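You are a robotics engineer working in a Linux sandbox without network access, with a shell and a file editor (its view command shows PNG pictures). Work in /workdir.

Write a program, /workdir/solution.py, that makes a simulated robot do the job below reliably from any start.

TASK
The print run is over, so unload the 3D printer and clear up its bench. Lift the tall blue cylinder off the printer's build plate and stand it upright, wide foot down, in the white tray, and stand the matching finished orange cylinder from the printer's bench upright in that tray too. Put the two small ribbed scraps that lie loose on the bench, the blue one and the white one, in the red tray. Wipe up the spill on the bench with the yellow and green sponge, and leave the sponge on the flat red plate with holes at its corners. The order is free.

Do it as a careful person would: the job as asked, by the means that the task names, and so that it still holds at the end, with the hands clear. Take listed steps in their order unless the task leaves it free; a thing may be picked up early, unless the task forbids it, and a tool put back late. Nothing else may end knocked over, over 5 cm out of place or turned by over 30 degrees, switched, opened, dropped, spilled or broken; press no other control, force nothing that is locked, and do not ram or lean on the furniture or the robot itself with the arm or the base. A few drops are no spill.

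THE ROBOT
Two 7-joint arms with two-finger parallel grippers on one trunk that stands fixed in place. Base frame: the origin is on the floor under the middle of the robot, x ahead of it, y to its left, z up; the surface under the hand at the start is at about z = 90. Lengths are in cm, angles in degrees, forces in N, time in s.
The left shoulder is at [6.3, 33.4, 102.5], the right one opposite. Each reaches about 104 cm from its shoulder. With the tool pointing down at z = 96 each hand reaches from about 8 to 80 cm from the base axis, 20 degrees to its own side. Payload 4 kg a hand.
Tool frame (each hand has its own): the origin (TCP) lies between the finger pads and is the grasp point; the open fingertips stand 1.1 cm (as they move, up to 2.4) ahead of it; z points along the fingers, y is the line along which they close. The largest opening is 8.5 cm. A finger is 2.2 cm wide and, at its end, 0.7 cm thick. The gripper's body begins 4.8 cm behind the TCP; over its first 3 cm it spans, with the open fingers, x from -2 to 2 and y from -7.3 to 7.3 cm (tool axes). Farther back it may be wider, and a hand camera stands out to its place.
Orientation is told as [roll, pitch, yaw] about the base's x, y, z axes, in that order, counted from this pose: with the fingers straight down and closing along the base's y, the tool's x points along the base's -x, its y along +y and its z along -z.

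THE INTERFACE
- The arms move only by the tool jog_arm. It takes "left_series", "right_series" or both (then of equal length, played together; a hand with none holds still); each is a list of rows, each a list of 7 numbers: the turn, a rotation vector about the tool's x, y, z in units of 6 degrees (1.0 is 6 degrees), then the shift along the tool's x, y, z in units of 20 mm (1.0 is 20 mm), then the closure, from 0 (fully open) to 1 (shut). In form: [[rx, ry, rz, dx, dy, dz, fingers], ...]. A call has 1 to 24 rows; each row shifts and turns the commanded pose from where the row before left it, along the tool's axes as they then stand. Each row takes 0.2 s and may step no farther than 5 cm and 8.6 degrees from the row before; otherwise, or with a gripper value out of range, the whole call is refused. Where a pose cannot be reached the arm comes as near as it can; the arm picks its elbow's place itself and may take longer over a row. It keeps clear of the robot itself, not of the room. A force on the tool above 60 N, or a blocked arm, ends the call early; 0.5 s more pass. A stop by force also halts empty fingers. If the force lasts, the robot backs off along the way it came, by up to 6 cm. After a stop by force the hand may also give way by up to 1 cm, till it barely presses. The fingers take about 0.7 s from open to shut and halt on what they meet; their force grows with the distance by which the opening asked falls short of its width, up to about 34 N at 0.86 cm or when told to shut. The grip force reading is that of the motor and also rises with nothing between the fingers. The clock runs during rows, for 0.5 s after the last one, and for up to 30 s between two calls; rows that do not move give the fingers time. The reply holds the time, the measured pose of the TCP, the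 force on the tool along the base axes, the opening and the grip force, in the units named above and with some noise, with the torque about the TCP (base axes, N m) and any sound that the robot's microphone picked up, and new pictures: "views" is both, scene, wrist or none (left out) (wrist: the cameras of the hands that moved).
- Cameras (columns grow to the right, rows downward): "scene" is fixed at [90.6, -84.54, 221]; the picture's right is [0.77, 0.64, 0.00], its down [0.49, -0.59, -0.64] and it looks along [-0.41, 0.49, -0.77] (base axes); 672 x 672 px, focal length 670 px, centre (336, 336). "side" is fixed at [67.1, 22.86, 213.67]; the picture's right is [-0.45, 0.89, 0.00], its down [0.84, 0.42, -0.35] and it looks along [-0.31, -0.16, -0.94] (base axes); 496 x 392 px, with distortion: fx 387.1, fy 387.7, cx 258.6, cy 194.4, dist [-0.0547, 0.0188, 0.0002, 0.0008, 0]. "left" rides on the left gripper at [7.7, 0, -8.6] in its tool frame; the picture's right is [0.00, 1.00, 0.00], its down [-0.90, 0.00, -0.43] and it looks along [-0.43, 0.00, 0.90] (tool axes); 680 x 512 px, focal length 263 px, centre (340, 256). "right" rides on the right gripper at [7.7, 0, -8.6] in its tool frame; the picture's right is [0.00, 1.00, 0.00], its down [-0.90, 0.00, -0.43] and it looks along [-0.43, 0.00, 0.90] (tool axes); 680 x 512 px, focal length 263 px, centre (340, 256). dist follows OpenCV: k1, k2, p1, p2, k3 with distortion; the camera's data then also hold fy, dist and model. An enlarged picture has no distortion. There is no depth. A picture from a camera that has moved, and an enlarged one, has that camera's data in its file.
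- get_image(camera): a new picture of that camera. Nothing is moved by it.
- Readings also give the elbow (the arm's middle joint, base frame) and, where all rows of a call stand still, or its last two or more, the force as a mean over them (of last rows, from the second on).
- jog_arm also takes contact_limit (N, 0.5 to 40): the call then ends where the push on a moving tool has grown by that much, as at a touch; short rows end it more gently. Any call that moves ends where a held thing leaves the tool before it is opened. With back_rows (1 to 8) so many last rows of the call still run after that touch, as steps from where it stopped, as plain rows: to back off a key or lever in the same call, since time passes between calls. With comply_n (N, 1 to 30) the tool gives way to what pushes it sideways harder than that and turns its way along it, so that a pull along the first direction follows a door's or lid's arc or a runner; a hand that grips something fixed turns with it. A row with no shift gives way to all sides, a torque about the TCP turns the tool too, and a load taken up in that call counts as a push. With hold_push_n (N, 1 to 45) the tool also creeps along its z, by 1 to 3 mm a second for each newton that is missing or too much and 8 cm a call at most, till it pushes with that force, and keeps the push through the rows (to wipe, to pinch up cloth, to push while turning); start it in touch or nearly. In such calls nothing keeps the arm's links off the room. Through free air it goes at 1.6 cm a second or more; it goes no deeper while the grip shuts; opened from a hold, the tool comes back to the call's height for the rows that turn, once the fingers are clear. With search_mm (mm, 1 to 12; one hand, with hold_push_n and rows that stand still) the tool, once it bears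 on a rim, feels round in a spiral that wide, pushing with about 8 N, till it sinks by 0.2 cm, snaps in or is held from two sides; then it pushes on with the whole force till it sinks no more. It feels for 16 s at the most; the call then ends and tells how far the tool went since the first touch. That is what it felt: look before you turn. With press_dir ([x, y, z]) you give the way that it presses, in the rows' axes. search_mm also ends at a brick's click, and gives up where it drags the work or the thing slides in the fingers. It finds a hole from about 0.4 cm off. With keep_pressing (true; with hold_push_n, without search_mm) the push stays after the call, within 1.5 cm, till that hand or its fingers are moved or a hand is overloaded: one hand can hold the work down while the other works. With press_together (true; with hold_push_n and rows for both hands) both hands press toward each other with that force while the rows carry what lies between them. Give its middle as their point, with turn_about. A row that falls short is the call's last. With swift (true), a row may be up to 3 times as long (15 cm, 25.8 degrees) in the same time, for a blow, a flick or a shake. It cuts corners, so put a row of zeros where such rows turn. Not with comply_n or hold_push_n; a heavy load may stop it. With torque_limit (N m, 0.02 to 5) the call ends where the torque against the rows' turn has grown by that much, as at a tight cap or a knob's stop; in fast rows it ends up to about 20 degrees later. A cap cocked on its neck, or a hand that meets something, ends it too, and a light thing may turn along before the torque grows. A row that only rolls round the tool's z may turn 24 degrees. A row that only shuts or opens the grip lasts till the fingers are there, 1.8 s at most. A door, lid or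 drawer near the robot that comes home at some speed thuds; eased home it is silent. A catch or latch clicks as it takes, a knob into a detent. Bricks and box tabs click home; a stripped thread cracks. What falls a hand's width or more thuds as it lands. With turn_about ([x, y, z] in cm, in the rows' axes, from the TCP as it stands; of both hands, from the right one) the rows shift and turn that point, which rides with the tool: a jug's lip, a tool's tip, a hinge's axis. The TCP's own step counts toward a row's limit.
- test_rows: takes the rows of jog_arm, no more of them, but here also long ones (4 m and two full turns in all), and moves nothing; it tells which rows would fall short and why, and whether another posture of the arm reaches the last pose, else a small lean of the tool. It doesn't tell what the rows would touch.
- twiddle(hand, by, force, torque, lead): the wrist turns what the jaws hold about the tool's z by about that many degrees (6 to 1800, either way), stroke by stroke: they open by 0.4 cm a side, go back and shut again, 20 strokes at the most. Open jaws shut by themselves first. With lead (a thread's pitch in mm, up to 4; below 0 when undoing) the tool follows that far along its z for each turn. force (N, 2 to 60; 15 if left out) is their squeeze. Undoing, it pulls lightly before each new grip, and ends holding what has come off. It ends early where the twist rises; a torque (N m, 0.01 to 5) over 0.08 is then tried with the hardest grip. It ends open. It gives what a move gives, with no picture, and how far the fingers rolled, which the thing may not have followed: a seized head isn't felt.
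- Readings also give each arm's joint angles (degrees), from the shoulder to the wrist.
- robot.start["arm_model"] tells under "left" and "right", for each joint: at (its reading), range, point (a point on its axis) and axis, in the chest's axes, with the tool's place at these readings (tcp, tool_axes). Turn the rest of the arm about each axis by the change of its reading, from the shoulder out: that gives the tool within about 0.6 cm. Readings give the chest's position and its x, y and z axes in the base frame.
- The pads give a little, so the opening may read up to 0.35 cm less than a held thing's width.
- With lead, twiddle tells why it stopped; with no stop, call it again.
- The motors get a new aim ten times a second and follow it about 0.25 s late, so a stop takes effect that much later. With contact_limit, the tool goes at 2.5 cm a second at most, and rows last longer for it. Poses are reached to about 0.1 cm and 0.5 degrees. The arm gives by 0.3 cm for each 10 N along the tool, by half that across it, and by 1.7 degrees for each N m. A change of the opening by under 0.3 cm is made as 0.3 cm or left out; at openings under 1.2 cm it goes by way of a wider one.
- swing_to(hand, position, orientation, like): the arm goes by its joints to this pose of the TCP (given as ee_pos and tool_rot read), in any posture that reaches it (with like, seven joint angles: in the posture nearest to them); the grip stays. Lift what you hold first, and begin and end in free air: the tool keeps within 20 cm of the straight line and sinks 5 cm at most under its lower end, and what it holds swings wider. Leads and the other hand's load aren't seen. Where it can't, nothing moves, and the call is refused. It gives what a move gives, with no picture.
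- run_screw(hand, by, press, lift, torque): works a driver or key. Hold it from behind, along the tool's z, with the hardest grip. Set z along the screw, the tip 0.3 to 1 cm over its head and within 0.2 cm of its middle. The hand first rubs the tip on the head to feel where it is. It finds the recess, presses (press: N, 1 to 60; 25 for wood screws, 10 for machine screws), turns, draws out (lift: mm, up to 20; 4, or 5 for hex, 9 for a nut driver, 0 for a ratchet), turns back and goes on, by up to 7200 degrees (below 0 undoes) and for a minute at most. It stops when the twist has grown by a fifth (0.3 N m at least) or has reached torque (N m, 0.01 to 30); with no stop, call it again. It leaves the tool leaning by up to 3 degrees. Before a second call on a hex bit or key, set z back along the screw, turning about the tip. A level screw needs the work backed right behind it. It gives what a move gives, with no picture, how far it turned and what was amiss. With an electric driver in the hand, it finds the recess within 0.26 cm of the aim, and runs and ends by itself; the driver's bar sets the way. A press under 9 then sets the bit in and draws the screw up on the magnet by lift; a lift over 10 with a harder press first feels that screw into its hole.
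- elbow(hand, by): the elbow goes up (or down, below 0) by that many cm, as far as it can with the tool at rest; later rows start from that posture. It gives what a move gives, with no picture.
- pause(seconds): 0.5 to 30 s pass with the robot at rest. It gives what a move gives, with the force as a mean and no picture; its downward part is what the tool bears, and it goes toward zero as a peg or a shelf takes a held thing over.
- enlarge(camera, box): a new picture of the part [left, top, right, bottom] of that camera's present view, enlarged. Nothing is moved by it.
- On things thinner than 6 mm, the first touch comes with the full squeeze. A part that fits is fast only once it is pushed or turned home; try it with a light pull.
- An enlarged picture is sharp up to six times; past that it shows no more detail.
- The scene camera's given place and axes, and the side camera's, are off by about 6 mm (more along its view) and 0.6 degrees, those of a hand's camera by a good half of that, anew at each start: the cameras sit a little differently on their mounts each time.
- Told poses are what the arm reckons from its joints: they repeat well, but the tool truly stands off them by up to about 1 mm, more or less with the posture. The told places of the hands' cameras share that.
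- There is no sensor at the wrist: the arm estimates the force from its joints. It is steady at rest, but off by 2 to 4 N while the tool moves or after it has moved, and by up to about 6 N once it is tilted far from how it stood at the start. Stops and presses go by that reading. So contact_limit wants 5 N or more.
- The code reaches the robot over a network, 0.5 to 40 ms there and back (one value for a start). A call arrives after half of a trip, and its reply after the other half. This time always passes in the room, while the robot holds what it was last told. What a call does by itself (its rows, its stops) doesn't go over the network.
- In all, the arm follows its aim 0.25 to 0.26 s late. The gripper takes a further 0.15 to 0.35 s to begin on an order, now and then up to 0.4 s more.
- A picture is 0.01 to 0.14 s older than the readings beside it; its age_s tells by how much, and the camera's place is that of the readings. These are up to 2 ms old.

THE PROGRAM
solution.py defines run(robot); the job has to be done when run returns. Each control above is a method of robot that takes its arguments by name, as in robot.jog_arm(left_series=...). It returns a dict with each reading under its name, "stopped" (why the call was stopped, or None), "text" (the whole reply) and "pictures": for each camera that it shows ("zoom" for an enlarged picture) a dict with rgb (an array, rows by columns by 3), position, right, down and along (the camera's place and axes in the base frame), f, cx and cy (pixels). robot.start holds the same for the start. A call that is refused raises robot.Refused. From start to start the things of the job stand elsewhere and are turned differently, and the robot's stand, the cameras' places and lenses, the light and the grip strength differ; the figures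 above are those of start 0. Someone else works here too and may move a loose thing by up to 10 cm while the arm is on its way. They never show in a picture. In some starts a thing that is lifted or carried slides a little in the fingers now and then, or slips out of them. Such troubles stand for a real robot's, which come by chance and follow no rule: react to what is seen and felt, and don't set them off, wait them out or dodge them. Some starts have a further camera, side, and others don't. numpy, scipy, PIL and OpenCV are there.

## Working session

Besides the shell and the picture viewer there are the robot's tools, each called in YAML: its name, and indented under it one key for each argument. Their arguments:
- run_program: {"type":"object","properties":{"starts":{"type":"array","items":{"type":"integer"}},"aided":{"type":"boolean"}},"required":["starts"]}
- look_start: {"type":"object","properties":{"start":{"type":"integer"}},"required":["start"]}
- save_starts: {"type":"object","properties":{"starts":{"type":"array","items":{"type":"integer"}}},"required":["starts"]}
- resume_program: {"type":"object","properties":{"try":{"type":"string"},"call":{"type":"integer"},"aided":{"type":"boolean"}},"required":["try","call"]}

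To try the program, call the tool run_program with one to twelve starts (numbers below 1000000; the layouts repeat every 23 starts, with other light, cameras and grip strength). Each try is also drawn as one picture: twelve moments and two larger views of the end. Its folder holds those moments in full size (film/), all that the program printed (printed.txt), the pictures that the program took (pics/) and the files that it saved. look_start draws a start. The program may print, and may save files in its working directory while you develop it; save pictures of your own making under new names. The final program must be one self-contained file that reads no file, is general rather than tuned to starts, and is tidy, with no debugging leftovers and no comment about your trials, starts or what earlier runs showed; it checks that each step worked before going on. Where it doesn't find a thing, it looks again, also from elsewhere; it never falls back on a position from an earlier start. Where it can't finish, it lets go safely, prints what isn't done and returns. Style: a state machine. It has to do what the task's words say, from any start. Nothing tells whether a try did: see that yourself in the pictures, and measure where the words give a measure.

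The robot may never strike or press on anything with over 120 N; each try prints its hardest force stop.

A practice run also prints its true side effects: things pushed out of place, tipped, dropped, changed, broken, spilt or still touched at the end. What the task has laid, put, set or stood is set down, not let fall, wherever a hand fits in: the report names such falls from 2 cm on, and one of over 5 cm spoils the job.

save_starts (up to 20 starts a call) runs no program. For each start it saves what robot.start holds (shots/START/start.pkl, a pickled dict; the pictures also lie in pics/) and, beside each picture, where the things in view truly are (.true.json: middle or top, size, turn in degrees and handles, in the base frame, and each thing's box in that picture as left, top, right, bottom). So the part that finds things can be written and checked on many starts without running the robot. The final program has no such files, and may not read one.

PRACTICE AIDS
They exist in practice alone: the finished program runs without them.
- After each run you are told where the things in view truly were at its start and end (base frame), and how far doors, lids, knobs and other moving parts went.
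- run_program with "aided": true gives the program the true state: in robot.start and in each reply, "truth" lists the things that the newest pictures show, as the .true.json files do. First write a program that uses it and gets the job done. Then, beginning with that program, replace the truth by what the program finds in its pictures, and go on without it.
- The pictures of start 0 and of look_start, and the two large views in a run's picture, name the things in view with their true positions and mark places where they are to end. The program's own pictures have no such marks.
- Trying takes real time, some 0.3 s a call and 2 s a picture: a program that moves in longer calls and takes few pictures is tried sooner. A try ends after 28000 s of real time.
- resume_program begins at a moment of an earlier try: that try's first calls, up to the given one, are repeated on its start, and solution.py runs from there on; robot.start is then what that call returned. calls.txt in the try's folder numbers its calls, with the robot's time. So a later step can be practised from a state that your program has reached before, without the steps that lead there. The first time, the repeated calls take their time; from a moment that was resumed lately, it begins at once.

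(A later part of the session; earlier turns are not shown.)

run_program:
  starts: [324,326,327,328,329,330,331,332,333,334,335,336]

```text
start 324: the program ran to its end; ended at 384 s after 275 calls; force stops 0; side effects: none; picture: runs/045_start324/film.png
truly, at the start (base frame, cm): blue cylinder middle [83.3, 7.7, 106.1], turned -92.0 degrees; finished parts tray top [31.8, -21.3, 90.3], turned 178.0 degrees; printed cylinder middle [32.2, -51.9, 96.8], turned -179.0 degrees; support scrap middle [59.5, -4.0, 90.5], turned -30.0 degrees; scrap tray middle [42.7, 9.4, 91.7], turned -1.0 degrees; support scrap middle [24.4, -40.3, 90.5], turned 162.0 degrees; sponge middle [28.3, 39.2, 91.6]; printed base plate middle [42.2, 40.8, 90.9], turned 2.0 degrees; finished parts tray middle [31.8, -21.3, 91.5], turned 178.0 degrees; support scrap middle [42.2, 13.3, 90.9], turned 63.0 degrees; cable chain middle [65.5, 13.7, 122.9], slid to 0.0 (shut 0.0, open 5.2); support scrap middle [46.8, 6.0, 90.9], turned 109.0 degrees; printer print button middle [61.9, -17.1, 105.2], slid to -0.0 (shut 0.0, open 0.2); printer heat button middle [61.9, -20.3, 105.2], slid to -0.0 (shut 0.0, open 0.2); printer purge button middle [61.9, -23.5, 105.2], slid to -0.0 (shut 0.0, open 0.2); printer home button middle [61.9, -17.1, 102.4], slid to -0.0 (shut 0.0, open 0.2)
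truly, at the end (base frame, cm): blue cylinder middle [37.2, -21.5, 97.2], turned -119.0 degrees; finished parts tray top [31.8, -21.3, 90.3], turned 178.0 degrees; printed cylinder middle [26.6, -21.3, 97.2], turned -109.0 degrees; support scrap middle [39.1, 9.5, 90.9], turned -50.0 degrees; scrap tray middle [42.7, 9.4, 91.7], turned -1.0 degrees; support scrap middle [43.8, 9.3, 90.9], turned -150.0 degrees; sponge middle [42.0, 40.7, 93.4]; printed base plate middle [42.2, 40.8, 90.9], turned 2.0 degrees
truly, parts that move: cable chain slides from 0 (shut) to 52 (open) mm: 0 at the start, 0 to 0 on the way, 0 at the end; printer print button slides from 0 (shut) to 2 (open) mm: -0 at the start, -0 to -0 on the way, -0 at the end; printer heat button slides from 0 (shut) to 2 (open) mm: -0 at the start, -0 to -0 on the way, -0 at the end; printer purge button slides from 0 (shut) to 2 (open) mm: -0 at the start, -0 to -0 on the way, -0 at the end; printer home button slides from 0 (shut) to 2 (open) mm: -0 at the start, -0 to -0 on the way, -0 at the end; printer bed out button slides from 0 (shut) to 2 (open) mm: -0 at the start, -0 to -0 on the way, -0 at the end; printer stop button slides from 0 (shut) to 2 (open) mm: -0 at the start, -0 to -0 on the way, -0 at the end; printer unload button slides from 0 (shut) to 2 (open) mm: -0 at the start, -0 to -0 on the way, -0 at the end
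set_down (blue cylinder): it met something 1.3 cm above its place
The job is done.

start 326: the program ran to its end; ended at 349 s after 242 calls; force stops 0; side effects: none; picture: runs/045_start326/film.png
truly, at the start (base frame, cm): blue cylinder middle [88.3, 12.7, 106.1], turned -92.0 degrees; finished parts tray top [46.8, -11.3, 90.3], turned 176.0 degrees; printed cylinder middle [43.4, -27.4, 96.8], turned 173.0 degrees; support scrap middle [63.5, 24.1, 90.5], turned 58.0 degrees; scrap tray middle [53.0, 15.0, 91.7], turned 94.0 degrees; support scrap middle [29.7, -17.5, 90.5], turned -50.0 degrees; sponge middle [31.5, 33.1, 91.6]; printed base plate middle [39.7, 51.8, 90.9], turned 74.0 degrees; finished parts tray middle [46.8, -11.3, 91.5], turned 176.0 degrees; printer print button middle [66.9, -12.1, 105.2], slid to -0.0 (shut 0.0, open 0.2); support scrap middle [49.2, 14.2, 90.9], turned 158.0 degrees; printer heat button middle [66.9, -15.3, 105.2], slid to -0.0 (shut 0.0, open 0.2); printer purge button middle [66.9, -18.5, 105.2], slid to -0.0 (shut 0.0, open 0.2); printer home button middle [66.9, -12.1, 102.4], slid to -0.0 (shut 0.0, open 0.2); printer bed out button middle [66.9, -15.3, 102.4], slid to -0.0 (shut 0.0, open 0.2); printer stop button middle [66.9, -18.5, 102.4], slid to -0.0 (shut 0.0, open 0.2)
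truly, at the end (base frame, cm): blue cylinder middle [40.8, -10.5, 97.2], turned -96.0 degrees; finished parts tray top [46.8, -11.3, 90.3], turned 176.0 degrees; printed cylinder middle [52.3, -11.6, 97.2], turned -167.0 degrees; support scrap middle [51.8, 18.6, 90.9], turned 8.0 degrees; scrap tray middle [53.0, 15.0, 91.7], turned 94.0 degrees; support scrap middle [54.8, 14.1, 90.9], turned -34.0 degrees; sponge middle [39.8, 51.9, 93.4]; printed base plate middle [39.7, 51.8, 90.9], turned 74.0 degrees
truly, parts that move: printer print button slides from 0 (shut) to 2 (open) mm: -0 at the start, -0 to -0 on the way, -0 at the end; printer heat button slides from 0 (shut) to 2 (open) mm: -0 at the start, -0 to -0 on the way, -0 at the end; printer purge button slides from 0 (shut) to 2 (open) mm: -0 at the start, -0 to -0 on the way, -0 at the end; printer home button slides from 0 (shut) to 2 (open) mm: -0 at the start, -0 to -0 on the way, -0 at the end; printer bed out button slides from 0 (shut) to 2 (open) mm: -0 at the start, -0 to -0 on the way, -0 at the end; printer stop button slides from 0 (shut) to 2 (open) mm: -0 at the start, -0 to -0 on the way, -0 at the end; cable chain slides from 0 (shut) to 52 (open) mm: 0 at the start, 0 to 0 on the way, 0 at the end; printer gantry slides from 0 (shut) to 162 (open) mm: 0 at the start, 0 to 0 on the way, 0 at the end
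grip (white scrap): the fingers closed to 0.0 cm
The job is done.

start 327: the program ran to its end; ended at 279 s after 203 calls; force stops 0; side effects: done tray was pushed out of place; picture: runs/045_start327/film.png
truly, at the start (base frame, cm): blue cylinder middle [83.3, 7.7, 106.1], turned -92.0 degrees; finished parts tray top [35.8, -13.4, 90.3], turned -161.0 degrees; printed cylinder middle [44.3, -48.0, 96.8], turned -13.0 degrees; support scrap middle [33.4, 1.0, 90.5], turned 159.0 degrees; scrap tray middle [45.3, 9.8, 91.7], turned 76.0 degrees; support scrap middle [34.6, -28.5, 90.5], turned 101.0 degrees; sponge middle [30.2, 43.1, 91.6]; printed base plate middle [37.7, 26.7, 90.9], turned 77.0 degrees; finished parts tray middle [35.8, -13.4, 91.5], turned -161.0 degrees; printer print button middle [61.9, -17.1, 105.2], slid to -0.0 (shut 0.0, open 0.2); printer heat button middle [61.9, -20.3, 105.2], slid to -0.0 (shut 0.0, open 0.2); printer home button middle [61.9, -17.1, 102.4], slid to -0.0 (shut 0.0, open 0.2); printer purge button middle [61.9, -23.5, 105.2], slid to -0.0 (shut 0.0, open 0.2); cable chain middle [65.5, 13.7, 122.9], slid to 0.0 (shut 0.0, open 5.2); printer bed out button middle [61.9, -20.3, 102.4], slid to -0.0 (shut 0.0, open 0.2); printer stop button middle [61.9, -23.5, 102.4], slid to -0.0 (shut 0.0, open 0.2)
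truly, at the end (base frame, cm): blue cylinder middle [39.6, -3.3, 97.2], turned -166.0 degrees; finished parts tray top [33.7, -5.0, 90.3], turned 175.0 degrees; printed cylinder middle [28.5, -4.5, 97.2], turned 74.0 degrees; support scrap middle [45.1, 13.7, 90.9], turned -121.0 degrees; scrap tray middle [45.4, 9.9, 91.7], turned 77.0 degrees; support scrap middle [46.3, 8.6, 90.9], turned 140.0 degrees; sponge middle [37.7, 26.5, 93.4]; printed base plate middle [37.7, 26.7, 90.9], turned 77.0 degrees
truly, parts that move: printer print button slides from 0 (shut) to 2 (open) mm: -0 at the start, -0 to -0 on the way, -0 at the end; printer heat button slides from 0 (shut) to 2 (open) mm: -0 at the start, -0 to -0 on the way, -0 at the end; printer home button slides from 0 (shut) to 2 (open) mm: -0 at the start, -0 to -0 on the way, -0 at the end; printer purge button slides from 0 (shut) to 2 (open) mm: -0 at the start, -0 to -0 on the way, -0 at the end; cable chain slides from 0 (shut) to 52 (open) mm: 0 at the start, 0 to 0 on the way, 0 at the end; printer bed out button slides from 0 (shut) to 2 (open) mm: -0 at the start, -0 to -0 on the way, -0 at the end; printer stop button slides from 0 (shut) to 2 (open) mm: -0 at the start, -0 to -0 on the way, -0 at the end; printer gantry slides from 0 (shut) to 162 (open) mm: 0 at the start, 0 to 0 on the way, 0 at the end
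The job is done.

start 328: the program ran to its end; ended at 327 s after 234 calls; force stops 0; side effects: none; picture: runs/045_start328/film.png
truly, at the start (base frame, cm): blue cylinder middle [83.3, 12.7, 106.1], turned -92.0 degrees; finished parts tray top [33.3, -6.9, 90.3], turned -2.0 degrees; printed cylinder middle [24.6, -48.8, 96.8], turned -63.0 degrees; support scrap middle [49.7, 0.3, 90.5], turned -5.0 degrees; scrap tray middle [45.3, 21.9, 91.7], turned -153.0 degrees; support scrap middle [32.4, -51.7, 90.5], turned -107.0 degrees; sponge middle [23.0, 41.1, 91.6]; printed base plate middle [41.1, 47.7, 90.9], turned 114.0 degrees; finished parts tray middle [33.3, -6.9, 91.5], turned -2.0 degrees; printer print button middle [61.9, -12.1, 105.2], slid to -0.0 (shut 0.0, open 0.2); printer heat button middle [61.9, -15.3, 105.2], slid to -0.0 (shut 0.0, open 0.2); support scrap middle [40.1, 23.0, 90.9], turned -43.0 degrees; printer purge button middle [61.9, -18.5, 105.2], slid to -0.0 (shut 0.0, open 0.2); printer home button middle [61.9, -12.1, 102.4], slid to -0.0 (shut 0.0, open 0.2); printer bed out button middle [61.9, -15.3, 102.4], slid to -0.0 (shut 0.0, open 0.2); printer stop button middle [61.9, -18.5, 102.4], slid to -0.0 (shut 0.0, open 0.2)
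truly, at the end (base frame, cm): blue cylinder middle [38.0, -7.5, 97.2], turned -72.0 degrees; finished parts tray top [33.3, -6.9, 90.3], turned -2.0 degrees; printed cylinder middle [27.2, -7.1, 97.2], turned 18.0 degrees; support scrap middle [42.0, 20.1, 90.9], turned 20.0 degrees; scrap tray middle [45.3, 21.9, 91.7], turned -153.0 degrees; support scrap middle [46.3, 22.2, 90.9], turned -11.0 degrees; sponge middle [41.0, 47.5, 93.4]; printed base plate middle [41.1, 47.7, 90.9], turned 114.0 degrees
truly, parts that move: printer print button slides from 0 (shut) to 2 (open) mm: -0 at the start, -0 to -0 on the way, -0 at the end; printer heat button slides from 0 (shut) to 2 (open) mm: -0 at the start, -0 to -0 on the way, -0 at the end; printer purge button slides from 0 (shut) to 2 (open) mm: -0 at the start, -0 to -0 on the way, -0 at the end; printer home button slides from 0 (shut) to 2 (open) mm: -0 at the start, -0 to -0 on the way, -0 at the end; printer bed out button slides from 0 (shut) to 2 (open) mm: -0 at the start, -0 to -0 on the way, -0 at the end; printer stop button slides from 0 (shut) to 2 (open) mm: -0 at the start, -0 to -0 on the way, -0 at the end; cable chain slides from 0 (shut) to 52 (open) mm: 0 at the start, 0 to 0 on the way, 0 at the end; printer gantry slides from 0 (shut) to 162 (open) mm: 0 at the start, 0 to 0 on the way, 0 at the end
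grip (blue scrap): the fingers closed to 0.0 cm
The job is done.

start 329: the program ran to its end; ended at 317 s after 212 calls; force stops 0; side effects: none; picture: runs/045_start329/film.png
truly, at the start (base frame, cm): blue cylinder middle [83.3, 7.7, 106.1], turned -92.0 degrees; finished parts tray top [34.6, -17.2, 90.3], turned -157.0 degrees; printed cylinder middle [26.0, -41.5, 96.8], turned -30.0 degrees; support scrap middle [42.2, 1.2, 90.5], turned -144.0 degrees; scrap tray middle [45.6, 14.8, 91.7], turned -12.0 degrees; support scrap middle [48.3, -37.2, 90.5], turned -35.0 degrees; sponge middle [23.5, 42.3, 91.6]; printed base plate middle [36.4, 39.0, 90.9], turned -24.0 degrees; cable chain middle [65.5, 13.7, 122.9], slid to 0.0 (shut 0.0, open 5.2); printer print button middle [61.9, -17.1, 105.2], slid to -0.0 (shut 0.0, open 0.2); printer heat button middle [61.9, -20.3, 105.2], slid to -0.0 (shut 0.0, open 0.2); finished parts tray middle [34.6, -17.2, 91.5], turned -157.0 degrees; printer home button middle [61.9, -17.1, 102.4], slid to -0.0 (shut 0.0, open 0.2); printer purge button middle [61.9, -23.5, 105.2], slid to -0.0 (shut 0.0, open 0.2); printer bed out button middle [61.9, -20.3, 102.4], slid to -0.0 (shut 0.0, open 0.2); support scrap middle [45.9, 18.7, 90.9], turned 52.0 degrees
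truly, at the end (base frame, cm): blue cylinder middle [38.6, -13.2, 97.2], turned -152.0 degrees; finished parts tray top [34.6, -17.2, 90.3], turned -157.0 degrees; printed cylinder middle [29.6, -19.4, 97.2], turned 20.0 degrees; support scrap middle [42.2, 15.2, 90.9], turned -109.0 degrees; scrap tray middle [45.6, 14.8, 91.7], turned -12.0 degrees; support scrap middle [45.3, 13.5, 90.9], turned 30.0 degrees; sponge middle [36.2, 38.9, 93.4]; printed base plate middle [36.4, 39.0, 90.9], turned -24.0 degrees
truly, parts that move: cable chain slides from 0 (shut) to 52 (open) mm: 0 at the start, 0 to 0 on the way, 0 at the end; printer print button slides from 0 (shut) to 2 (open) mm: -0 at the start, -0 to -0 on the way, -0 at the end; printer heat button slides from 0 (shut) to 2 (open) mm: -0 at the start, -0 to -0 on the way, -0 at the end; printer home button slides from 0 (shut) to 2 (open) mm: -0 at the start, -0 to -0 on the way, -0 at the end; printer purge button slides from 0 (shut) to 2 (open) mm: -0 at the start, -0 to -0 on the way, -0 at the end; printer bed out button slides from 0 (shut) to 2 (open) mm: -0 at the start, -0 to -0 on the way, -0 at the end; printer gantry slides from 0 (shut) to 162 (open) mm: 0 at the start, 0 to 0 on the way, 0 at the end; print head slides from 0 (shut) to 100 (open) mm: 0 at the start, 0 to 0 on the way, 0 at the end
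The job is done.

start 330: the program ran to its end; ended at 320 s after 215 calls; force stops 0; side effects: none; picture: runs/045_start330/film.png
truly, at the start (base frame, cm): blue cylinder middle [78.3, 7.7, 106.1], turned -92.0 degrees; finished parts tray top [30.1, -14.1, 90.3], turned 144.0 degrees; printed cylinder middle [32.1, -56.6, 96.8], turned 14.0 degrees; support scrap middle [52.2, -2.1, 90.5], turned 170.0 degrees; scrap tray middle [39.0, 15.0, 91.7], turned 168.0 degrees; support scrap middle [25.5, -49.3, 90.5], turned 138.0 degrees; sponge middle [30.1, 44.0, 91.6]; printed base plate middle [38.0, 29.6, 90.9], turned -10.0 degrees; cable chain middle [60.5, 13.7, 122.9], slid to 0.0 (shut 0.0, open 5.2); printer print button middle [56.9, -17.1, 105.2], slid to -0.0 (shut 0.0, open 0.2); printer heat button middle [56.9, -20.3, 105.2], slid to -0.0 (shut 0.0, open 0.2); printer purge button middle [56.9, -23.5, 105.2], slid to -0.0 (shut 0.0, open 0.2); printer home button middle [56.9, -17.1, 102.4], slid to -0.0 (shut 0.0, open 0.2); printer bed out button middle [56.9, -20.3, 102.4], slid to -0.0 (shut 0.0, open 0.2); support scrap middle [38.8, 11.1, 90.9], turned -128.0 degrees; finished parts tray middle [30.1, -14.1, 91.5], turned 144.0 degrees
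truly, at the end (base frame, cm): blue cylinder middle [33.2, -18.1, 97.2], turned -142.0 degrees; finished parts tray top [30.1, -14.1, 90.3], turned 144.0 degrees; printed cylinder middle [25.5, -10.8, 97.2], turned 104.0 degrees; support scrap middle [43.0, 15.0, 90.9], turned -110.0 degrees; scrap tray middle [39.0, 15.0, 91.7], turned 168.0 degrees; support scrap middle [37.7, 15.0, 90.9], turned -100.0 degrees; sponge middle [37.9, 29.4, 93.4]; printed base plate middle [38.0, 29.6, 90.9], turned -10.0 degrees; sanding block middle [50.5, 64.0, 91.5], turned -32.0 degrees
truly, parts that move: cable chain slides from 0 (shut) to 52 (open) mm: 0 at the start, 0 to 0 on the way, 0 at the end; printer print button slides from 0 (shut) to 2 (open) mm: -0 at the start, -0 to -0 on the way, -0 at the end; printer heat button slides from 0 (shut) to 2 (open) mm: -0 at the start, -0 to -0 on the way, -0 at the end; printer purge button slides from 0 (shut) to 2 (open) mm: -0 at the start, -0 to -0 on the way, -0 at the end; printer home button slides from 0 (shut) to 2 (open) mm: -0 at the start, -0 to -0 on the way, -0 at the end; printer bed out button slides from 0 (shut) to 2 (open) mm: -0 at the start, -0 to -0 on the way, -0 at the end; printer stop button slides from 0 (shut) to 2 (open) mm: -0 at the start, -0 to -0 on the way, -0 at the end; printer unload button slides from 0 (shut) to 2 (open) mm: -0 at the start, -0 to -0 on the way, -0 at the end
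The job is done.

start 331: the program ran to its end; ended at 286 s after 203 calls; force stops 0; side effects: none; picture: runs/045_start331/film.png
truly, at the start (base frame, cm): blue cylinder middle [83.3, 2.7, 106.1], turned -92.0 degrees; finished parts tray top [32.3, -14.1, 90.3], turned -90.0 degrees; printed cylinder middle [30.2, -47.8, 96.8], turned 16.0 degrees; support scrap middle [46.1, -28.2, 90.5], turned -47.0 degrees; scrap tray middle [45.0, 7.0, 91.7], turned -90.0 degrees; support scrap middle [41.9, -48.4, 90.5], turned 21.0 degrees; sponge middle [26.3, 39.1, 91.6]; printed base plate middle [39.8, 25.3, 90.9], turned -169.0 degrees; finished parts tray middle [32.3, -14.1, 91.5], turned -90.0 degrees; cable chain middle [65.5, 8.7, 122.9], slid to 0.0 (shut 0.0, open 5.2); support scrap middle [41.6, 2.9, 90.9], turned 20.0 degrees; support scrap middle [48.9, 7.5, 90.9], turned -26.0 degrees; printer print button middle [61.9, -22.1, 105.2], slid to -0.0 (shut 0.0, open 0.2); printer heat button middle [61.9, -25.3, 105.2], slid to -0.0 (shut 0.0, open 0.2); printer home button middle [61.9, -22.1, 102.4], slid to -0.0 (shut 0.0, open 0.2); printer purge button middle [61.9, -28.5, 105.2], slid to -0.0 (shut 0.0, open 0.2)
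truly, at the end (base frame, cm): blue cylinder middle [33.8, -18.8, 97.2], turned -153.0 degrees; finished parts tray top [32.3, -14.1, 90.3], turned -90.0 degrees; printed cylinder middle [32.7, -8.4, 97.2], turned 86.0 degrees; support scrap middle [46.2, 10.8, 90.9], turned -10.0 degrees; scrap tray middle [45.0, 7.0, 91.7], turned -90.0 degrees; support scrap middle [44.9, 7.2, 90.9], turned 80.0 degrees; sponge middle [39.9, 25.1, 93.4]; printed base plate middle [39.8, 25.3, 90.9], turned -169.0 degrees
truly, parts that move: cable chain slides from 0 (shut) to 52 (open) mm: 0 at the start, 0 to 0 on the way, 0 at the end; printer print button slides from 0 (shut) to 2 (open) mm: -0 at the start, -0 to -0 on the way, -0 at the end; printer heat button slides from 0 (shut) to 2 (open) mm: -0 at the start, -0 to -0 on the way, -0 at the end; printer home button slides from 0 (shut) to 2 (open) mm: -0 at the start, -0 to -0 on the way, -0 at the end; printer purge button slides from 0 (shut) to 2 (open) mm: -0 at the start, -0 to -0 on the way, -0 at the end; printer bed out button slides from 0 (shut) to 2 (open) mm: -0 at the start, -0 to -0 on the way, -0 at the end; printer unload button slides from 0 (shut) to 2 (open) mm: -0 at the start, -0 to -0 on the way, -0 at the end; printer stop button slides from 0 (shut) to 2 (open) mm: -0 at the start, -0 to -0 on the way, -0 at the end
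The job is done.

start 332: the program ran to its end; ended at 337 s after 223 calls; force stops 0; side effects: none; picture: runs/045_start332/film.png
truly, at the start (base frame, cm): blue cylinder middle [78.3, 2.7, 106.1], turned -92.0 degrees; finished parts tray top [36.9, -21.3, 90.3], turned 1.0 degrees; printed cylinder middle [20.0, -48.1, 96.8], turned -173.0 degrees; support scrap middle [29.4, -8.1, 90.5], turned -106.0 degrees; scrap tray middle [39.9, 9.9, 91.7], turned -12.0 degrees; support scrap middle [25.2, -62.0, 90.5], turned 167.0 degrees; sponge middle [22.8, 36.6, 91.6]; printed base plate middle [37.5, 24.0, 90.9], turned -6.0 degrees; cable chain middle [60.5, 8.7, 122.9], slid to 0.0 (shut 0.0, open 5.2); printer print button middle [56.9, -22.1, 105.2], slid to -0.0 (shut 0.0, open 0.2); printer heat button middle [56.9, -25.3, 105.2], slid to -0.0 (shut 0.0, open 0.2); finished parts tray middle [36.9, -21.3, 91.5], turned 1.0 degrees; support scrap middle [43.2, 5.8, 90.9], turned 98.0 degrees; printer purge button middle [56.9, -28.5, 105.2], slid to -0.0 (shut 0.0, open 0.2); support scrap middle [40.2, 13.8, 90.9], turned 52.0 degrees; printer home button middle [56.9, -22.1, 102.4], slid to -0.0 (shut 0.0, open 0.2)
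truly, at the end (base frame, cm): blue cylinder middle [41.6, -20.5, 97.2], turned -112.0 degrees; finished parts tray top [36.9, -21.3, 90.3], turned 1.0 degrees; printed cylinder middle [31.3, -21.3, 97.2], turned -113.0 degrees; support scrap middle [36.3, 9.3, 90.9], turned -110.0 degrees; scrap tray middle [39.9, 9.9, 91.7], turned -12.0 degrees; support scrap middle [39.9, 8.8, 90.9], turned -80.0 degrees; sponge middle [37.4, 24.1, 93.4]; printed base plate middle [37.5, 24.0, 90.9], turned -6.0 degrees; sanding block middle [50.5, 59.0, 91.5], turned -32.0 degrees
truly, parts that move: cable chain slides from 0 (shut) to 52 (open) mm: 0 at the start, 0 to 0 on the way, 0 at the end; printer print button slides from 0 (shut) to 2 (open) mm: -0 at the start, -0 to -0 on the way, -0 at the end; printer heat button slides from 0 (shut) to 2 (open) mm: -0 at the start, -0 to -0 on the way, -0 at the end; printer purge button slides from 0 (shut) to 2 (open) mm: -0 at the start, -0 to -0 on the way, -0 at the end; printer home button slides from 0 (shut) to 2 (open) mm: -0 at the start, -0 to -0 on the way, -0 at the end; printer bed out button slides from 0 (shut) to 2 (open) mm: -0 at the start, -0 to -0 on the way, -0 at the end; printer stop button slides from 0 (shut) to 2 (open) mm: -0 at the start, -0 to -0 on the way, -0 at the end; printer unload button slides from 0 (shut) to 2 (open) mm: -0 at the start, -0 to -0 on the way, -0 at the end
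The job is done.

start 333: the program ran to its end; ended at 287 s after 207 calls; force stops 0; side effects: none; picture: runs/045_start333/film.png
truly, at the start (base frame, cm): blue cylinder middle [78.3, 7.7, 106.1], turned -92.0 degrees; finished parts tray top [27.7, -12.4, 90.3], turned 42.0 degrees; printed cylinder middle [24.4, -48.4, 96.8], turned -9.0 degrees; support scrap middle [55.7, -5.7, 90.5], turned 85.0 degrees; scrap tray middle [40.0, 13.1, 91.7], turned -126.0 degrees; support scrap middle [29.7, -39.3, 90.5], turned -98.0 degrees; sponge middle [28.0, 35.3, 91.6]; printed base plate middle [38.8, 32.8, 90.9], turned 89.0 degrees; printer print button middle [56.9, -17.1, 105.2], slid to -0.0 (shut 0.0, open 0.2); cable chain middle [60.5, 13.7, 122.9], slid to 0.0 (shut 0.0, open 5.2); printer heat button middle [56.9, -20.3, 105.2], slid to -0.0 (shut 0.0, open 0.2); printer purge button middle [56.9, -23.5, 105.2], slid to -0.0 (shut 0.0, open 0.2); printer home button middle [56.9, -17.1, 102.4], slid to -0.0 (shut 0.0, open 0.2); printer bed out button middle [56.9, -20.3, 102.4], slid to -0.0 (shut 0.0, open 0.2); support scrap middle [34.8, 11.8, 90.9], turned -16.0 degrees; printer stop button middle [56.9, -23.5, 102.4], slid to -0.0 (shut 0.0, open 0.2)
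truly, at the end (base frame, cm): blue cylinder middle [30.4, -7.3, 97.2], turned -141.0 degrees; finished parts tray top [27.7, -12.4, 90.3], turned 42.0 degrees; printed cylinder middle [23.7, -15.9, 97.2], turned 71.0 degrees; support scrap middle [42.0, 15.8, 90.9], turned 149.0 degrees; scrap tray middle [40.0, 13.1, 91.7], turned -126.0 degrees; support scrap middle [40.0, 12.8, 90.9], turned -20.0 degrees; sponge middle [39.1, 32.6, 93.4]; printed base plate middle [38.8, 32.8, 90.9], turned 89.0 degrees; sanding block middle [50.5, 64.0, 91.5], turned -32.0 degrees
truly, parts that move: printer print button slides from 0 (shut) to 2 (open) mm: -0 at the start, -0 to -0 on the way, -0 at the end; cable chain slides from 0 (shut) to 52 (open) mm: 0 at the start, 0 to 0 on the way, 0 at the end; printer heat button slides from 0 (shut) to 2 (open) mm: -0 at the start, -0 to -0 on the way, -0 at the end; printer purge button slides from 0 (shut) to 2 (open) mm: -0 at the start, -0 to -0 on the way, -0 at the end; printer home button slides from 0 (shut) to 2 (open) mm: -0 at the start, -0 to -0 on the way, -0 at the end; printer bed out button slides from 0 (shut) to 2 (open) mm: -0 at the start, -0 to -0 on the way, -0 at the end; printer stop button slides from 0 (shut) to 2 (open) mm: -0 at the start, -0 to -0 on the way, -0 at the end; printer gantry slides from 0 (shut) to 162 (open) mm: 0 at the start, 0 to 0 on the way, 0 at the end
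The job is done.

start 334: the program ran to its end; ended at 319 s after 219 calls; force stops 0; side effects: none; picture: runs/045_start334/film.png
truly, at the start (base frame, cm): blue cylinder middle [83.3, 7.7, 106.1], turned -92.0 degrees; finished parts tray top [39.2, -13.6, 90.3], turned -87.0 degrees; printed cylinder middle [34.5, -37.9, 96.8], turned -64.0 degrees; support scrap middle [54.8, -3.1, 90.5], turned 132.0 degrees; scrap tray middle [45.4, 16.3, 91.7], turned -174.0 degrees; support scrap middle [27.4, -53.6, 90.5], turned 122.0 degrees; sponge middle [28.9, 37.4, 91.6]; printed base plate middle [42.4, 35.8, 90.9], turned 79.0 degrees; finished parts tray middle [39.2, -13.6, 91.5], turned -87.0 degrees; support scrap middle [40.9, 19.2, 90.9], turned -64.0 degrees; cable chain middle [65.5, 13.7, 122.9], slid to 0.0 (shut 0.0, open 5.2); printer print button middle [61.9, -17.1, 105.2], slid to -0.0 (shut 0.0, open 0.2); support scrap middle [46.3, 12.5, 90.9], turned -110.0 degrees; printer heat button middle [61.9, -20.3, 105.2], slid to -0.0 (shut 0.0, open 0.2); printer home button middle [61.9, -17.1, 102.4], slid to -0.0 (shut 0.0, open 0.2); printer purge button middle [61.9, -23.5, 105.2], slid to -0.0 (shut 0.0, open 0.2)
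truly, at the end (base frame, cm): blue cylinder middle [37.6, -18.8, 97.2], turned -102.0 degrees; finished parts tray top [39.2, -13.6, 90.3], turned -87.0 degrees; printed cylinder middle [39.0, -7.9, 97.2], turned -14.0 degrees; support scrap middle [48.9, 17.9, 90.9], turned 110.0 degrees; scrap tray middle [45.4, 16.3, 91.7], turned -174.0 degrees; support scrap middle [45.2, 16.3, 90.9], turned -150.0 degrees; sponge middle [42.4, 35.7, 93.4]; printed base plate middle [42.4, 35.8, 90.9], turned 79.0 degrees
truly, parts that move: cable chain slides from 0 (shut) to 52 (open) mm: 0 at the start, 0 to 0 on the way, 0 at the end; printer print button slides from 0 (shut) to 2 (open) mm: -0 at the start, -0 to -0 on the way, -0 at the end; printer heat button slides from 0 (shut) to 2 (open) mm: -0 at the start, -0 to -0 on the way, -0 at the end; printer home button slides from 0 (shut) to 2 (open) mm: -0 at the start, -0 to -0 on the way, -0 at the end; printer purge button slides from 0 (shut) to 2 (open) mm: -0 at the start, -0 to -0 on the way, -0 at the end; printer gantry slides from 0 (shut) to 162 (open) mm: 0 at the start, 0 to 0 on the way, 0 at the end; print head slides from 0 (shut) to 100 (open) mm: 0 at the start, 0 to 0 on the way, 0 at the end; printer power switch turns from -12 (shut) to 12 (open) degrees: 12 at the start, 12 to 12 on the way, 12 at the end
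The job is done.

start 335: the program ran to its end; ended at 323 s after 227 calls; force stops 0; side effects: none; picture: runs/045_start335/film.png
truly, at the start (base frame, cm): blue cylinder middle [83.3, 7.7, 106.1], turned -92.0 degrees; finished parts tray top [44.8, -16.2, 90.3], turned -12.0 degrees; printed cylinder middle [31.2, -46.1, 96.8], turned -176.0 degrees; support scrap middle [44.0, -1.2, 90.5], turned 123.0 degrees; scrap tray middle [46.1, 12.7, 91.7], turned -171.0 degrees; support scrap middle [43.5, -41.2, 90.5], turned -60.0 degrees; sponge middle [29.7, 44.0, 91.6]; printed base plate middle [44.0, 31.0, 90.9], turned -90.0 degrees; support scrap middle [41.5, 15.4, 90.9], turned -61.0 degrees; finished parts tray middle [44.8, -16.2, 91.5], turned -12.0 degrees; printer print button middle [61.9, -17.1, 105.2], slid to -0.0 (shut 0.0, open 0.2); cable chain middle [65.5, 13.7, 122.9], slid to 0.0 (shut 0.0, open 5.2); printer heat button middle [61.9, -20.3, 105.2], slid to -0.0 (shut 0.0, open 0.2); support scrap middle [47.2, 9.0, 90.9], turned -107.0 degrees; printer purge button middle [61.9, -23.5, 105.2], slid to -0.0 (shut 0.0, open 0.2); printer home button middle [61.9, -17.1, 102.4], slid to -0.0 (shut 0.0, open 0.2)
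truly, at the end (base frame, cm): blue cylinder middle [38.4, -14.3, 97.2], turned -132.0 degrees; finished parts tray top [44.8, -16.2, 90.3], turned -12.0 degrees; printed cylinder middle [50.2, -17.2, 97.2], turned -126.0 degrees; support scrap middle [42.7, 10.7, 90.9], turned -160.0 degrees; scrap tray middle [46.1, 12.7, 91.7], turned -171.0 degrees; support scrap middle [46.1, 14.1, 90.9], turned -40.0 degrees; sponge middle [44.3, 30.8, 93.4]; printed base plate middle [44.0, 31.0, 90.9], turned -90.0 degrees
truly, parts that move: printer print button slides from 0 (shut) to 2 (open) mm: -0 at the start, -0 to -0 on the way, -0 at the end; cable chain slides from 0 (shut) to 52 (open) mm: 0 at the start, 0 to 0 on the way, 0 at the end; printer heat button slides from 0 (shut) to 2 (open) mm: -0 at the start, -0 to -0 on the way, -0 at the end; printer purge button slides from 0 (shut) to 2 (open) mm: -0 at the start, -0 to -0 on the way, -0 at the end; printer home button slides from 0 (shut) to 2 (open) mm: -0 at the start, -0 to -0 on the way, -0 at the end; printer bed out button slides from 0 (shut) to 2 (open) mm: -0 at the start, -0 to -0 on the way, -0 at the end; printer stop button slides from 0 (shut) to 2 (open) mm: -0 at the start, -0 to -0 on the way, -0 at the end; printer unload button slides from 0 (shut) to 2 (open) mm: -0 at the start, -0 to -0 on the way, -0 at the end
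carry (white scrap): stopped in row 9 (right hand): the held thing lef
The job is done.

start 336: the program ran to its end; ended at 381 s after 265 calls; force stops 0; side effects: none; picture: runs/045_start336/film.png
truly, at the start (base frame, cm): blue cylinder middle [78.3, 12.7, 106.1], turned -92.0 degrees; finished parts tray top [24.1, -7.2, 90.3], turned -67.0 degrees; printed cylinder middle [17.7, -47.9, 96.8], turned -172.0 degrees; support scrap middle [51.3, -6.0, 90.5], turned 101.0 degrees; scrap tray middle [39.2, 18.9, 91.7], turned 87.0 degrees; support scrap middle [27.1, -41.3, 90.5], turned -33.0 degrees; sponge middle [27.5, 49.0, 91.6]; printed base plate middle [35.9, 34.3, 90.9], turned 11.0 degrees; printer print button middle [56.9, -12.1, 105.2], slid to -0.0 (shut 0.0, open 0.2); printer heat button middle [56.9, -15.3, 105.2], slid to -0.0 (shut 0.0, open 0.2); printer purge button middle [56.9, -18.5, 105.2], slid to -0.0 (shut 0.0, open 0.2); cable chain middle [60.5, 18.7, 122.9], slid to 0.0 (shut 0.0, open 5.2); printer home button middle [56.9, -12.1, 102.4], slid to -0.0 (shut 0.0, open 0.2); printer bed out button middle [56.9, -15.3, 102.4], slid to -0.0 (shut 0.0, open 0.2); printer stop button middle [56.9, -18.5, 102.4], slid to -0.0 (shut 0.0, open 0.2); support scrap middle [35.3, 18.6, 90.9], turned 151.0 degrees
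truly, at the end (base frame, cm): blue cylinder middle [27.7, -11.4, 97.2], turned -142.0 degrees; finished parts tray top [24.1, -7.2, 90.3], turned -67.0 degrees; printed cylinder middle [22.0, -2.2, 97.2], turned -71.0 degrees; support scrap middle [37.9, 22.7, 90.9], turned 151.0 degrees; scrap tray middle [39.2, 18.9, 91.7], turned 87.0 degrees; support scrap middle [40.2, 17.6, 90.9], turned -20.0 degrees; sponge middle [35.9, 34.3, 93.4]; printed base plate middle [35.9, 34.3, 90.9], turned 11.0 degrees; open glue pot middle [47.0, 43.5, 90.9], turned -90.0 degrees; sanding block middle [50.5, 69.0, 91.5], turned -32.0 degrees
truly, parts that move: printer print button slides from 0 (shut) to 2 (open) mm: -0 at the start, -0 to -0 on the way, -0 at the end; printer heat button slides from 0 (shut) to 2 (open) mm: -0 at the start, -0 to -0 on the way, -0 at the end; printer purge button slides from 0 (shut) to 2 (open) mm: -0 at the start, -0 to -0 on the way, -0 at the end; cable chain slides from 0 (shut) to 52 (open) mm: 0 at the start, 0 to 0 on the way, 0 at the end; printer home button slides from 0 (shut) to 2 (open) mm: -0 at the start, -0 to -0 on the way, -0 at the end; printer bed out button slides from 0 (shut) to 2 (open) mm: -0 at the start, -0 to -0 on the way, -0 at the end; printer stop button slides from 0 (shut) to 2 (open) mm: -0 at the start, -0 to -0 on the way, -0 at the end; printer gantry slides from 0 (shut) to 162 (open) mm: 0 at the start, 0 to 0 on the way, 0 at the end
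carry (white scrap): stopped in row 8 (right hand): the held thing lef
grip (white scrap): the fingers closed to 0.0 cm
The job is done.
```

```bash
cd /workdir && grep -v -E "litter|clutter|UNTWIST" runs/045_start327/log.txt | cut -c1-135 | sed -n '19,175p'
```

```text
  find spill [28.69 13.02 90.  ] yaw 0 area 44.3 | []
  find blue scrap [33.11  1.19 90.  ] yaw 149 area 4.3 | [[((2.7), ([33.,  1.]), 4.3), ((2.5), ([33.,  1.]), 3.8)]]
  find white scrap [ 34.48 -28.08  90.  ] yaw 96 area 4.6 | [[((2.8), ([ 34., -28.]), 4.8), ((2.9), ([ 34., -28.]), 4.6), ((2.8), ([ 35
== CHOOSE None call 21 cpu 2
== FIND white scrap call 21 cpu 2
 look 024_right [47, 1, 115, 247, -3, 15] w 8.53 j [28, 26, -8, 56, -10, 92, 64]
  find red tray [45.31  9.96 90.  ] yaw 76 | [(0.96)]
 look 027_right [34, -32, 110, 257, 0, 0] w 8.53 j [7, -5, 4, 101, 0, 84, 78]
  find white scrap [ 34.66 -28.33  90.  ] yaw 107 area 4.8 | [[((3.3), ([ 35., -28.]), 4.8)]]
== REACH white scrap call 27 cpu 3
  fingers 4.13 4.11 z 110.01
  grasp right [ 34.66 -28.33  92.64 279.73   0.     0.  ] open 4.13 room 3.0 0.5s
== GRIP white scrap call 30 cpu 3
 look 031_right [35, -28, 100, 280, 0, 0] w 4.11 j [10, 1, 1, 115, 0, 64, 101]
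  find white scrap [ 34.63 -28.41  90.  ] yaw 91 area 5.0 | [[((3.6), ([ 35., -28.]), 5.0)]]
  feel left 0.12 [ 34.72 -28.43  92.72]
  fingers 0 1.4 z 92.75
== CARRY white scrap call 36 cpu 3
  place ([46.2, 8.5, 93.3, 273.6, 0.0, 0.0], 1.34, 0.3) 0.1s
 look 040_right [46, 8, 98, 274, 0, 0] w 1.4 j [41, 40, -10, 61, 6, 79, 90]
  find red tray [45.18  9.95 90.  ] yaw 76 | [(0.91)]
== SET_DOWN white scrap call 40 cpu 3
  feel left 0.05 [46.19  8.47 94.52]
  feel left 0.03 [46.22  8.5  93.35]
  fingers 2.6 2.65 z 93.35
== CHECK white scrap call 44 cpu 3
 look 047_right [47, 5, 110, 237, 0, 0] w 2.65 j [42, 36, 0, 45, 0, 99, 57]
  find white scrap [46.24  8.59 90.38] yaw 146 area 5.1 | [[((3.2), ([46.,  9.]), 5.1)]]
== CHOOSE white scrap call 47 cpu 4
== FIND blue scrap call 47 cpu 4
 look 050_right [47, 1, 115, 248, -2, 15] w 2.65 j [29, 26, -5, 56, -12, 92, 66]
  find red tray [45.35  9.93 90.  ] yaw 76 | [(0.93)]
 look 053_right [35, -2, 110, 252, 0, 0] w 2.65 j [40, 16, -10, 78, 2, 86, 71]
  find blue scrap [33.3   1.16 90.  ] yaw 166 area 4.1 | [[((3.1), ([33.,  1.]), 4.1)]]
== REACH blue scrap call 53 cpu 4
  fingers 4.33 4.39 z 125.03
  grasp left [33.3   1.14 92.64 60.07  0.    0.  ] open 4.33 room 2.05 9.1s
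== GRIP blue scrap call 58 cpu 13
 look 059_left [33, 1, 99, 60, 0, 0] w 4.39 j [40, 18, -13, 95, 5, 67, 116]
  find blue scrap [33.36  1.09 90.  ] yaw 166 area 4.5 | [[((3.5), ([33.,  1.]), 4.5)]]
  feel left 0.05 [33.38  1.07 92.6 ]
  fingers 0 1.4 z 92.73
== CARRY blue scrap call 64 cpu 13
  place ([44.7, 13.2, 93.6, 98.3, 7.5, 13.0], 0.69, 2.1) 1.0s
 look 068_left [45, 13, 98, 98, 7, 13] w 1.4 j [40, 22, 4, 94, 14, 66, 78]
  find red tray [45.26  9.73 90.  ] yaw 77 | [(0.94)]
== SET_DOWN blue scrap call 68 cpu 14
  feel left 0.04 [44.7  13.21 94.85]
  feel left 0.05 [44.75 13.16 93.68]
  fingers 2.6 2.65 z 93.69
== CHECK blue scrap call 72 cpu 14
 look 075_left [46, 17, 110, 102, 0, 0] w 2.65 j [26, 15, 7, 78, -2, 87, 80]
  find blue scrap [45.1  13.7  90.38] yaw 71 area 3.7 | [[((2.9), ([45., 14.]), 3.7)]]
== CHOOSE blue scrap call 75 cpu 15
== FIND sponge call 75 cpu 15
 look 078_left [30, 16, 112, 96, 0, 0] w 2.65 j [33, -2, -2, 95, 0, 87, 86]
  find spill [28.9  12.79 90.  ] yaw 0 area 45.9 | []
 look 081_left [37, 30, 114, 106, 0, 0] w 2.65 j [18, -1, 13, 90, 0, 91, 75]
  find red plate [37.72 26.76 90.  ] yaw 77 | [(0.97)]
 look 084_left [27, 46, 113, 110, 0, 0] w 2.65 j [6, -12, 29, 99, 6, 91, 62]
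  find sponge [30.25 43.2  90.  ] yaw 57 | [(0.96)]
== REACH sponge call 84 cpu 15
  fingers 8.5 8.53 z 113.37
  grasp left [ 30.25  43.2   93.   214.55   0.     0.  ] open 8.5 room 3.0 0.7s
== GRIP sponge call 87 cpu 16
 look 088_left [30, 43, 102, 215, 0, 0] w 8.53 j [-6, -5, 16, 116, 1, 68, -36]
  find sponge [30.2 43.3 90. ] yaw 57 | [(0.93)]
  feel left 0.1 [30.24 43.23 93.05]
  fingers 4.9 5.07 z 93.2
 look 094_left [30, 43, 102, 215, 0, 0] w 5.04 j [-6, -5, 16, 116, 2, 68, -36]
  in hand (array([0., 0., 0.]), array([0., 0., 0.])) [0.9, 0.96]
== WIPE sponge call 94 cpu 16
  stop row 10 (left hand): the force on the tool changed by as much as  [27.13  6.29 93.23] w 5.07
  feel left 0.73 [27.13  6.29 93.23]
  stroke [27.14  6.34 93.2 ] [30.12 17.45 93.2 ]
  stop row 12 (left hand): the force on the tool changed by as much as  [27.2   6.27 93.1 ] w 5.07
  feel left 0.61 [27.2   6.27 93.1 ]
  stroke [27.14  6.34 93.2 ] [30.12 17.45 93.2 ]
 look 111_left [21, 16, 109, 211, 0, 0] w 5.04 j [26, -12, -17, 109, -3, 82, -23]
  in hand (array([0., 0., 0.]), array([0., 0., 0.])) [0.91, 0.95]
  clean True
== CARRY sponge call 111 cpu 17
  place ([37.7, 26.8, 95.0, 269.1, -0.0, 0.0], 2.86, 0.5) 0.2s
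 look 114_left [38, 27, 99, 269, 0, 0] w 5.04 j [6, 6, -5, 111, 0, 62, -88]
  in hand (array([0., 0., 0.]), array([0., 0., 0.])) [0.9, 0.96]
== SET_DOWN sponge call 114 cpu 17
  feel left 0.07 [37.69 26.75 96.26]
  stop row 16 (left hand): the force on the tool changed by as much as  [37.75 26.7  94.91] w 5.07
  feel left 1.41 [37.75 26.7  94.91]
  fingers 7.6 7.67 z 94.79
== CHECK sponge call 118 cpu 17
 look 121_left [37, 23, 115, 278, 0, 0] w 7.67 j [11, 2, -7, 85, 0, 93, -98]
  find sponge [37.73 26.79 91.8 ] yaw 77 | [(0.99)]
== CHOOSE sponge call 121 cpu 17
== FIND blue cylinder call 121 cpu 17
 look 126_right [36, -16, 122, 249, 0, 0] w 2.65 j [30, 6, 0, 68, 0, 106, 70]
  find white tray [ 35.94 -12.92  90.  ] yaw 20 | []
 look 129_right [53, 8, 124, 295, 62, 0] w 2.65 j [58, 20, -9, 77, 65, 66, 95]
  find blue cylinder [82.95  7.92 99.3 ] yaw 0 | [(0.92)]
== REACH blue cylinder call 129 cpu 18
  fingers 7.0 7.05 z 123.94
  LEVEL True right [63, 37, -1, 103, 108, 71, 38]
  grasp right [ 82.65   7.92 109.8  317.69  86.     0.  ] open 7.0 room 1.38 1.4s
== GRIP blue cylinder call 135 cpu 19
 look 136_right [57, 8, 110, 295, 86, 0] w 7.05 j [63, 37, -1, 103, 108, 71, 38]
  find blue cylinder [84.75  7.93 99.3 ] yaw 0 | [(0.91)]
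 look 138_right [77, 8, 110, 313, 86, 0] w 7.05 j [48, 49, 4, 78, 115, 52, 45]
  find blue cylinder [83.55  7.8  99.3 ] yaw 0 | [(0.94)]
  feel left 0.06 [ 83.24   7.74 109.78]
  fingers 0 3.04 z 109.79
== CARRY blue cylinder call 144 cpu 19
  place ([40.4, -9.5, 100.9, 236.8, 55.4, -65.5], 1.34, 2.5) 0.3s
 look 148_right [40, -9, 107, 237, 55, -66] w 3.04 j [79, 43, 9, 96, 59, 103, 38]
  in hand (array([0., 0., 0.]), array([0., 0., 0.])) [0.93, 0.98]
== SET_DOWN blue cylinder call 148 cpu 20
  feel left 0.04 [ 40.44  -9.44 102.11]
  stop row 14 (right hand): the force on the tool changed by as much as [ 40.44  -9.41 100.87] w 3.04
  feel left 1.5 [ 40.44  -9.41 100.87]
  fingers 6.0 6.01 z 100.87
== CHECK blue cylinder call 152 cpu 20
 look 157_right [40, -13, 122, 228, 0, 0] w 6.01 j [40, 13, 14, 60, -3, 107, 52]
  find blue cylinder [40.62 -9.19 90.38] yaw 0 | [(0.92)]
== CHOOSE blue cylinder call 157 cpu 20
== FIND orange cylinder call 157 cpu 20
 look 160_right [36, -15, 122, 228, 0, 0] w 6.01 j [42, 5, 13, 69, -1, 106, 51]
  find white tray [ 36.   -12.96  90.  ] yaw 19 | []
 look 163_right [41, -49, 121, 224, 0, 0] w 6.01 j [7, 13, 44, 64, -9, 107, 54]
  find orange cylinder [ 44.52 -47.98  90.  ] yaw 0 | [(0.84)]
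== REACH orange cylinder call 163 cpu 21
  fingers 7.5 7.51 z 121.48
  grasp right [ 44.52 -47.98 100.6  230.78   0.     0.  ] open 7.5 room 3.0 0.5s
== GRIP orange cylinder call 166 cpu 21
 look 167_right [44, -48, 110, 231, 0, 0] w 7.49 j [7, 15, 40, 81, -10, 87, 62]
  find orange cylinder [ 44.5  -47.91  90.  ] yaw 0 | [(0.86)]
 look 169_right [45, -48, 107, 230, 0, 0] w 7.49 j [8, 16, 39, 87, -10, 81, 62]
  find orange cylinder [ 44.49 -47.88  90.  ] yaw 0 | [(0.87)]
  feel left 0.06 [ 44.52 -47.9  100.65]
  fingers 0 3.07 z 100.62
== CARRY orange cylinder call 174 cpu 21
  place ([30.8, -14.8, 101.0, 233.0, 0.0, 0.0], 2.7, 0.0) 0.2s
 look 177_right [31, -15, 107, 233, 0, 0] w 3.07 j [43, 0, 7, 102, 0, 79, 54]
  in hand (array([-1.37, -0.  ,  5.4 ]), array([-0.,  0., -0.])) [0.76, 0.93]
  find white tray [33.91 -4.83 90.  ] yaw 176 | [(0.76), (0.93)]
== CARRY orange cylinder call 177 cpu 22
  place ([28.0, -3.3, 106.4, 235.9, -0.0, 0.1], 2.67, 0.0) 0.2s
 look 180_right [28, -3, 113, 236, 0, 0] w 3.07 j [56, 8, 3, 83, -1, 89, 58]
  in hand (array([0., 0., 0.]), array([0., 0., 0.])) [0.95, 0.96]
  find white tray [33.8  -4.79 90.  ] yaw 175 | [(0.95), (0.96)]
== SET_DOWN orange cylinder call 180 cpu 22
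  feel left 0.1 [ 27.99  -3.36 107.62]
  stop row 23 (right hand): the force on the tool changed by as much as [ 27.99  -3.36 105.43] w 3.07
  feel left 0.54 [ 27.99  -3.36 105.43]
  fingers 6.0 5.95 z 105.43
== CHECK orange cylinder call 184 cpu 22
 look 187_right [29, -8, 122, 232, 0, 0] w 5.95 j [51, 5, 4, 70, -1, 105, 54]
  MOVED blue cylinder [40.62 -9.19 90.38] yaw 0 -> [39.52 -3.1  90.38] yaw 0
  find orange cylinder [28.42 -4.21 90.38] yaw 0 | [(0.86)]
```

```bash
cd /workdir && for s in 326 328 336; do echo "## $s"; grep -B7 -A12 "SETBACK the fingers closed" runs/045_start$s/log.txt | grep -E "grasp|scrap \[|feel|fingers 0 " | cut -c1-110; done
```

```text
## 326
  grasp right [ 29.51 -17.53  92.64 305.58   0.     0.  ] open 4.13 room 2.13 0.6s
  find white scrap [ 29.73 -17.47  90.  ] yaw 132 area 4.8 | [[((3.6), ([ 30., -17.]), 4.8)]]
  feel left 0.13 [ 29.78 -17.56  92.73]
  fingers 0 0.0 z 92.74
  find white scrap [ 31.89 -11.81  90.  ] yaw 131 area 4.8 | [[((3.3), ([ 32., -12.]), 4.8)]]
## 328
  grasp right [ 49.51   0.12  92.64 162.16   0.     0.  ] open 4.25 room 2.06 6.0s
  find blue scrap [49.76  0.34 90.  ] yaw 172 area 4.1 | [[((3.4), ([50.,  0.]), 4.1)]]
  feel left 0.05 [49.73  0.38 92.66]
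  fingers 0 0.0 z 92.66
  find blue scrap [46.61  6.26 90.  ] yaw 178 area 4.2 | [[((3.1), ([47.,  6.]), 4.2)]]
  find blue scrap [46.59  6.28 90.  ] yaw 6 area 4.1 | [[((3.1), ([47.,  6.]), 4.1)]]
## 336
  grasp right [ 29.46 -30.47  92.64 312.63   0.     0.  ] open 4.19 room 3.0 0.6s
  find white scrap [ 29.34 -30.48  90.  ] yaw 138 area 4.8 | [[((3.6), ([ 29., -30.]), 4.8)]]
  feel left 0.06 [ 29.31 -30.49  92.69]
  fingers 0 0.0 z 92.71
  find white scrap [ 22.81 -26.    90.  ] yaw 138 area 5.0 | [[((3.3), ([ 23., -26.]), 5.0)]]
```

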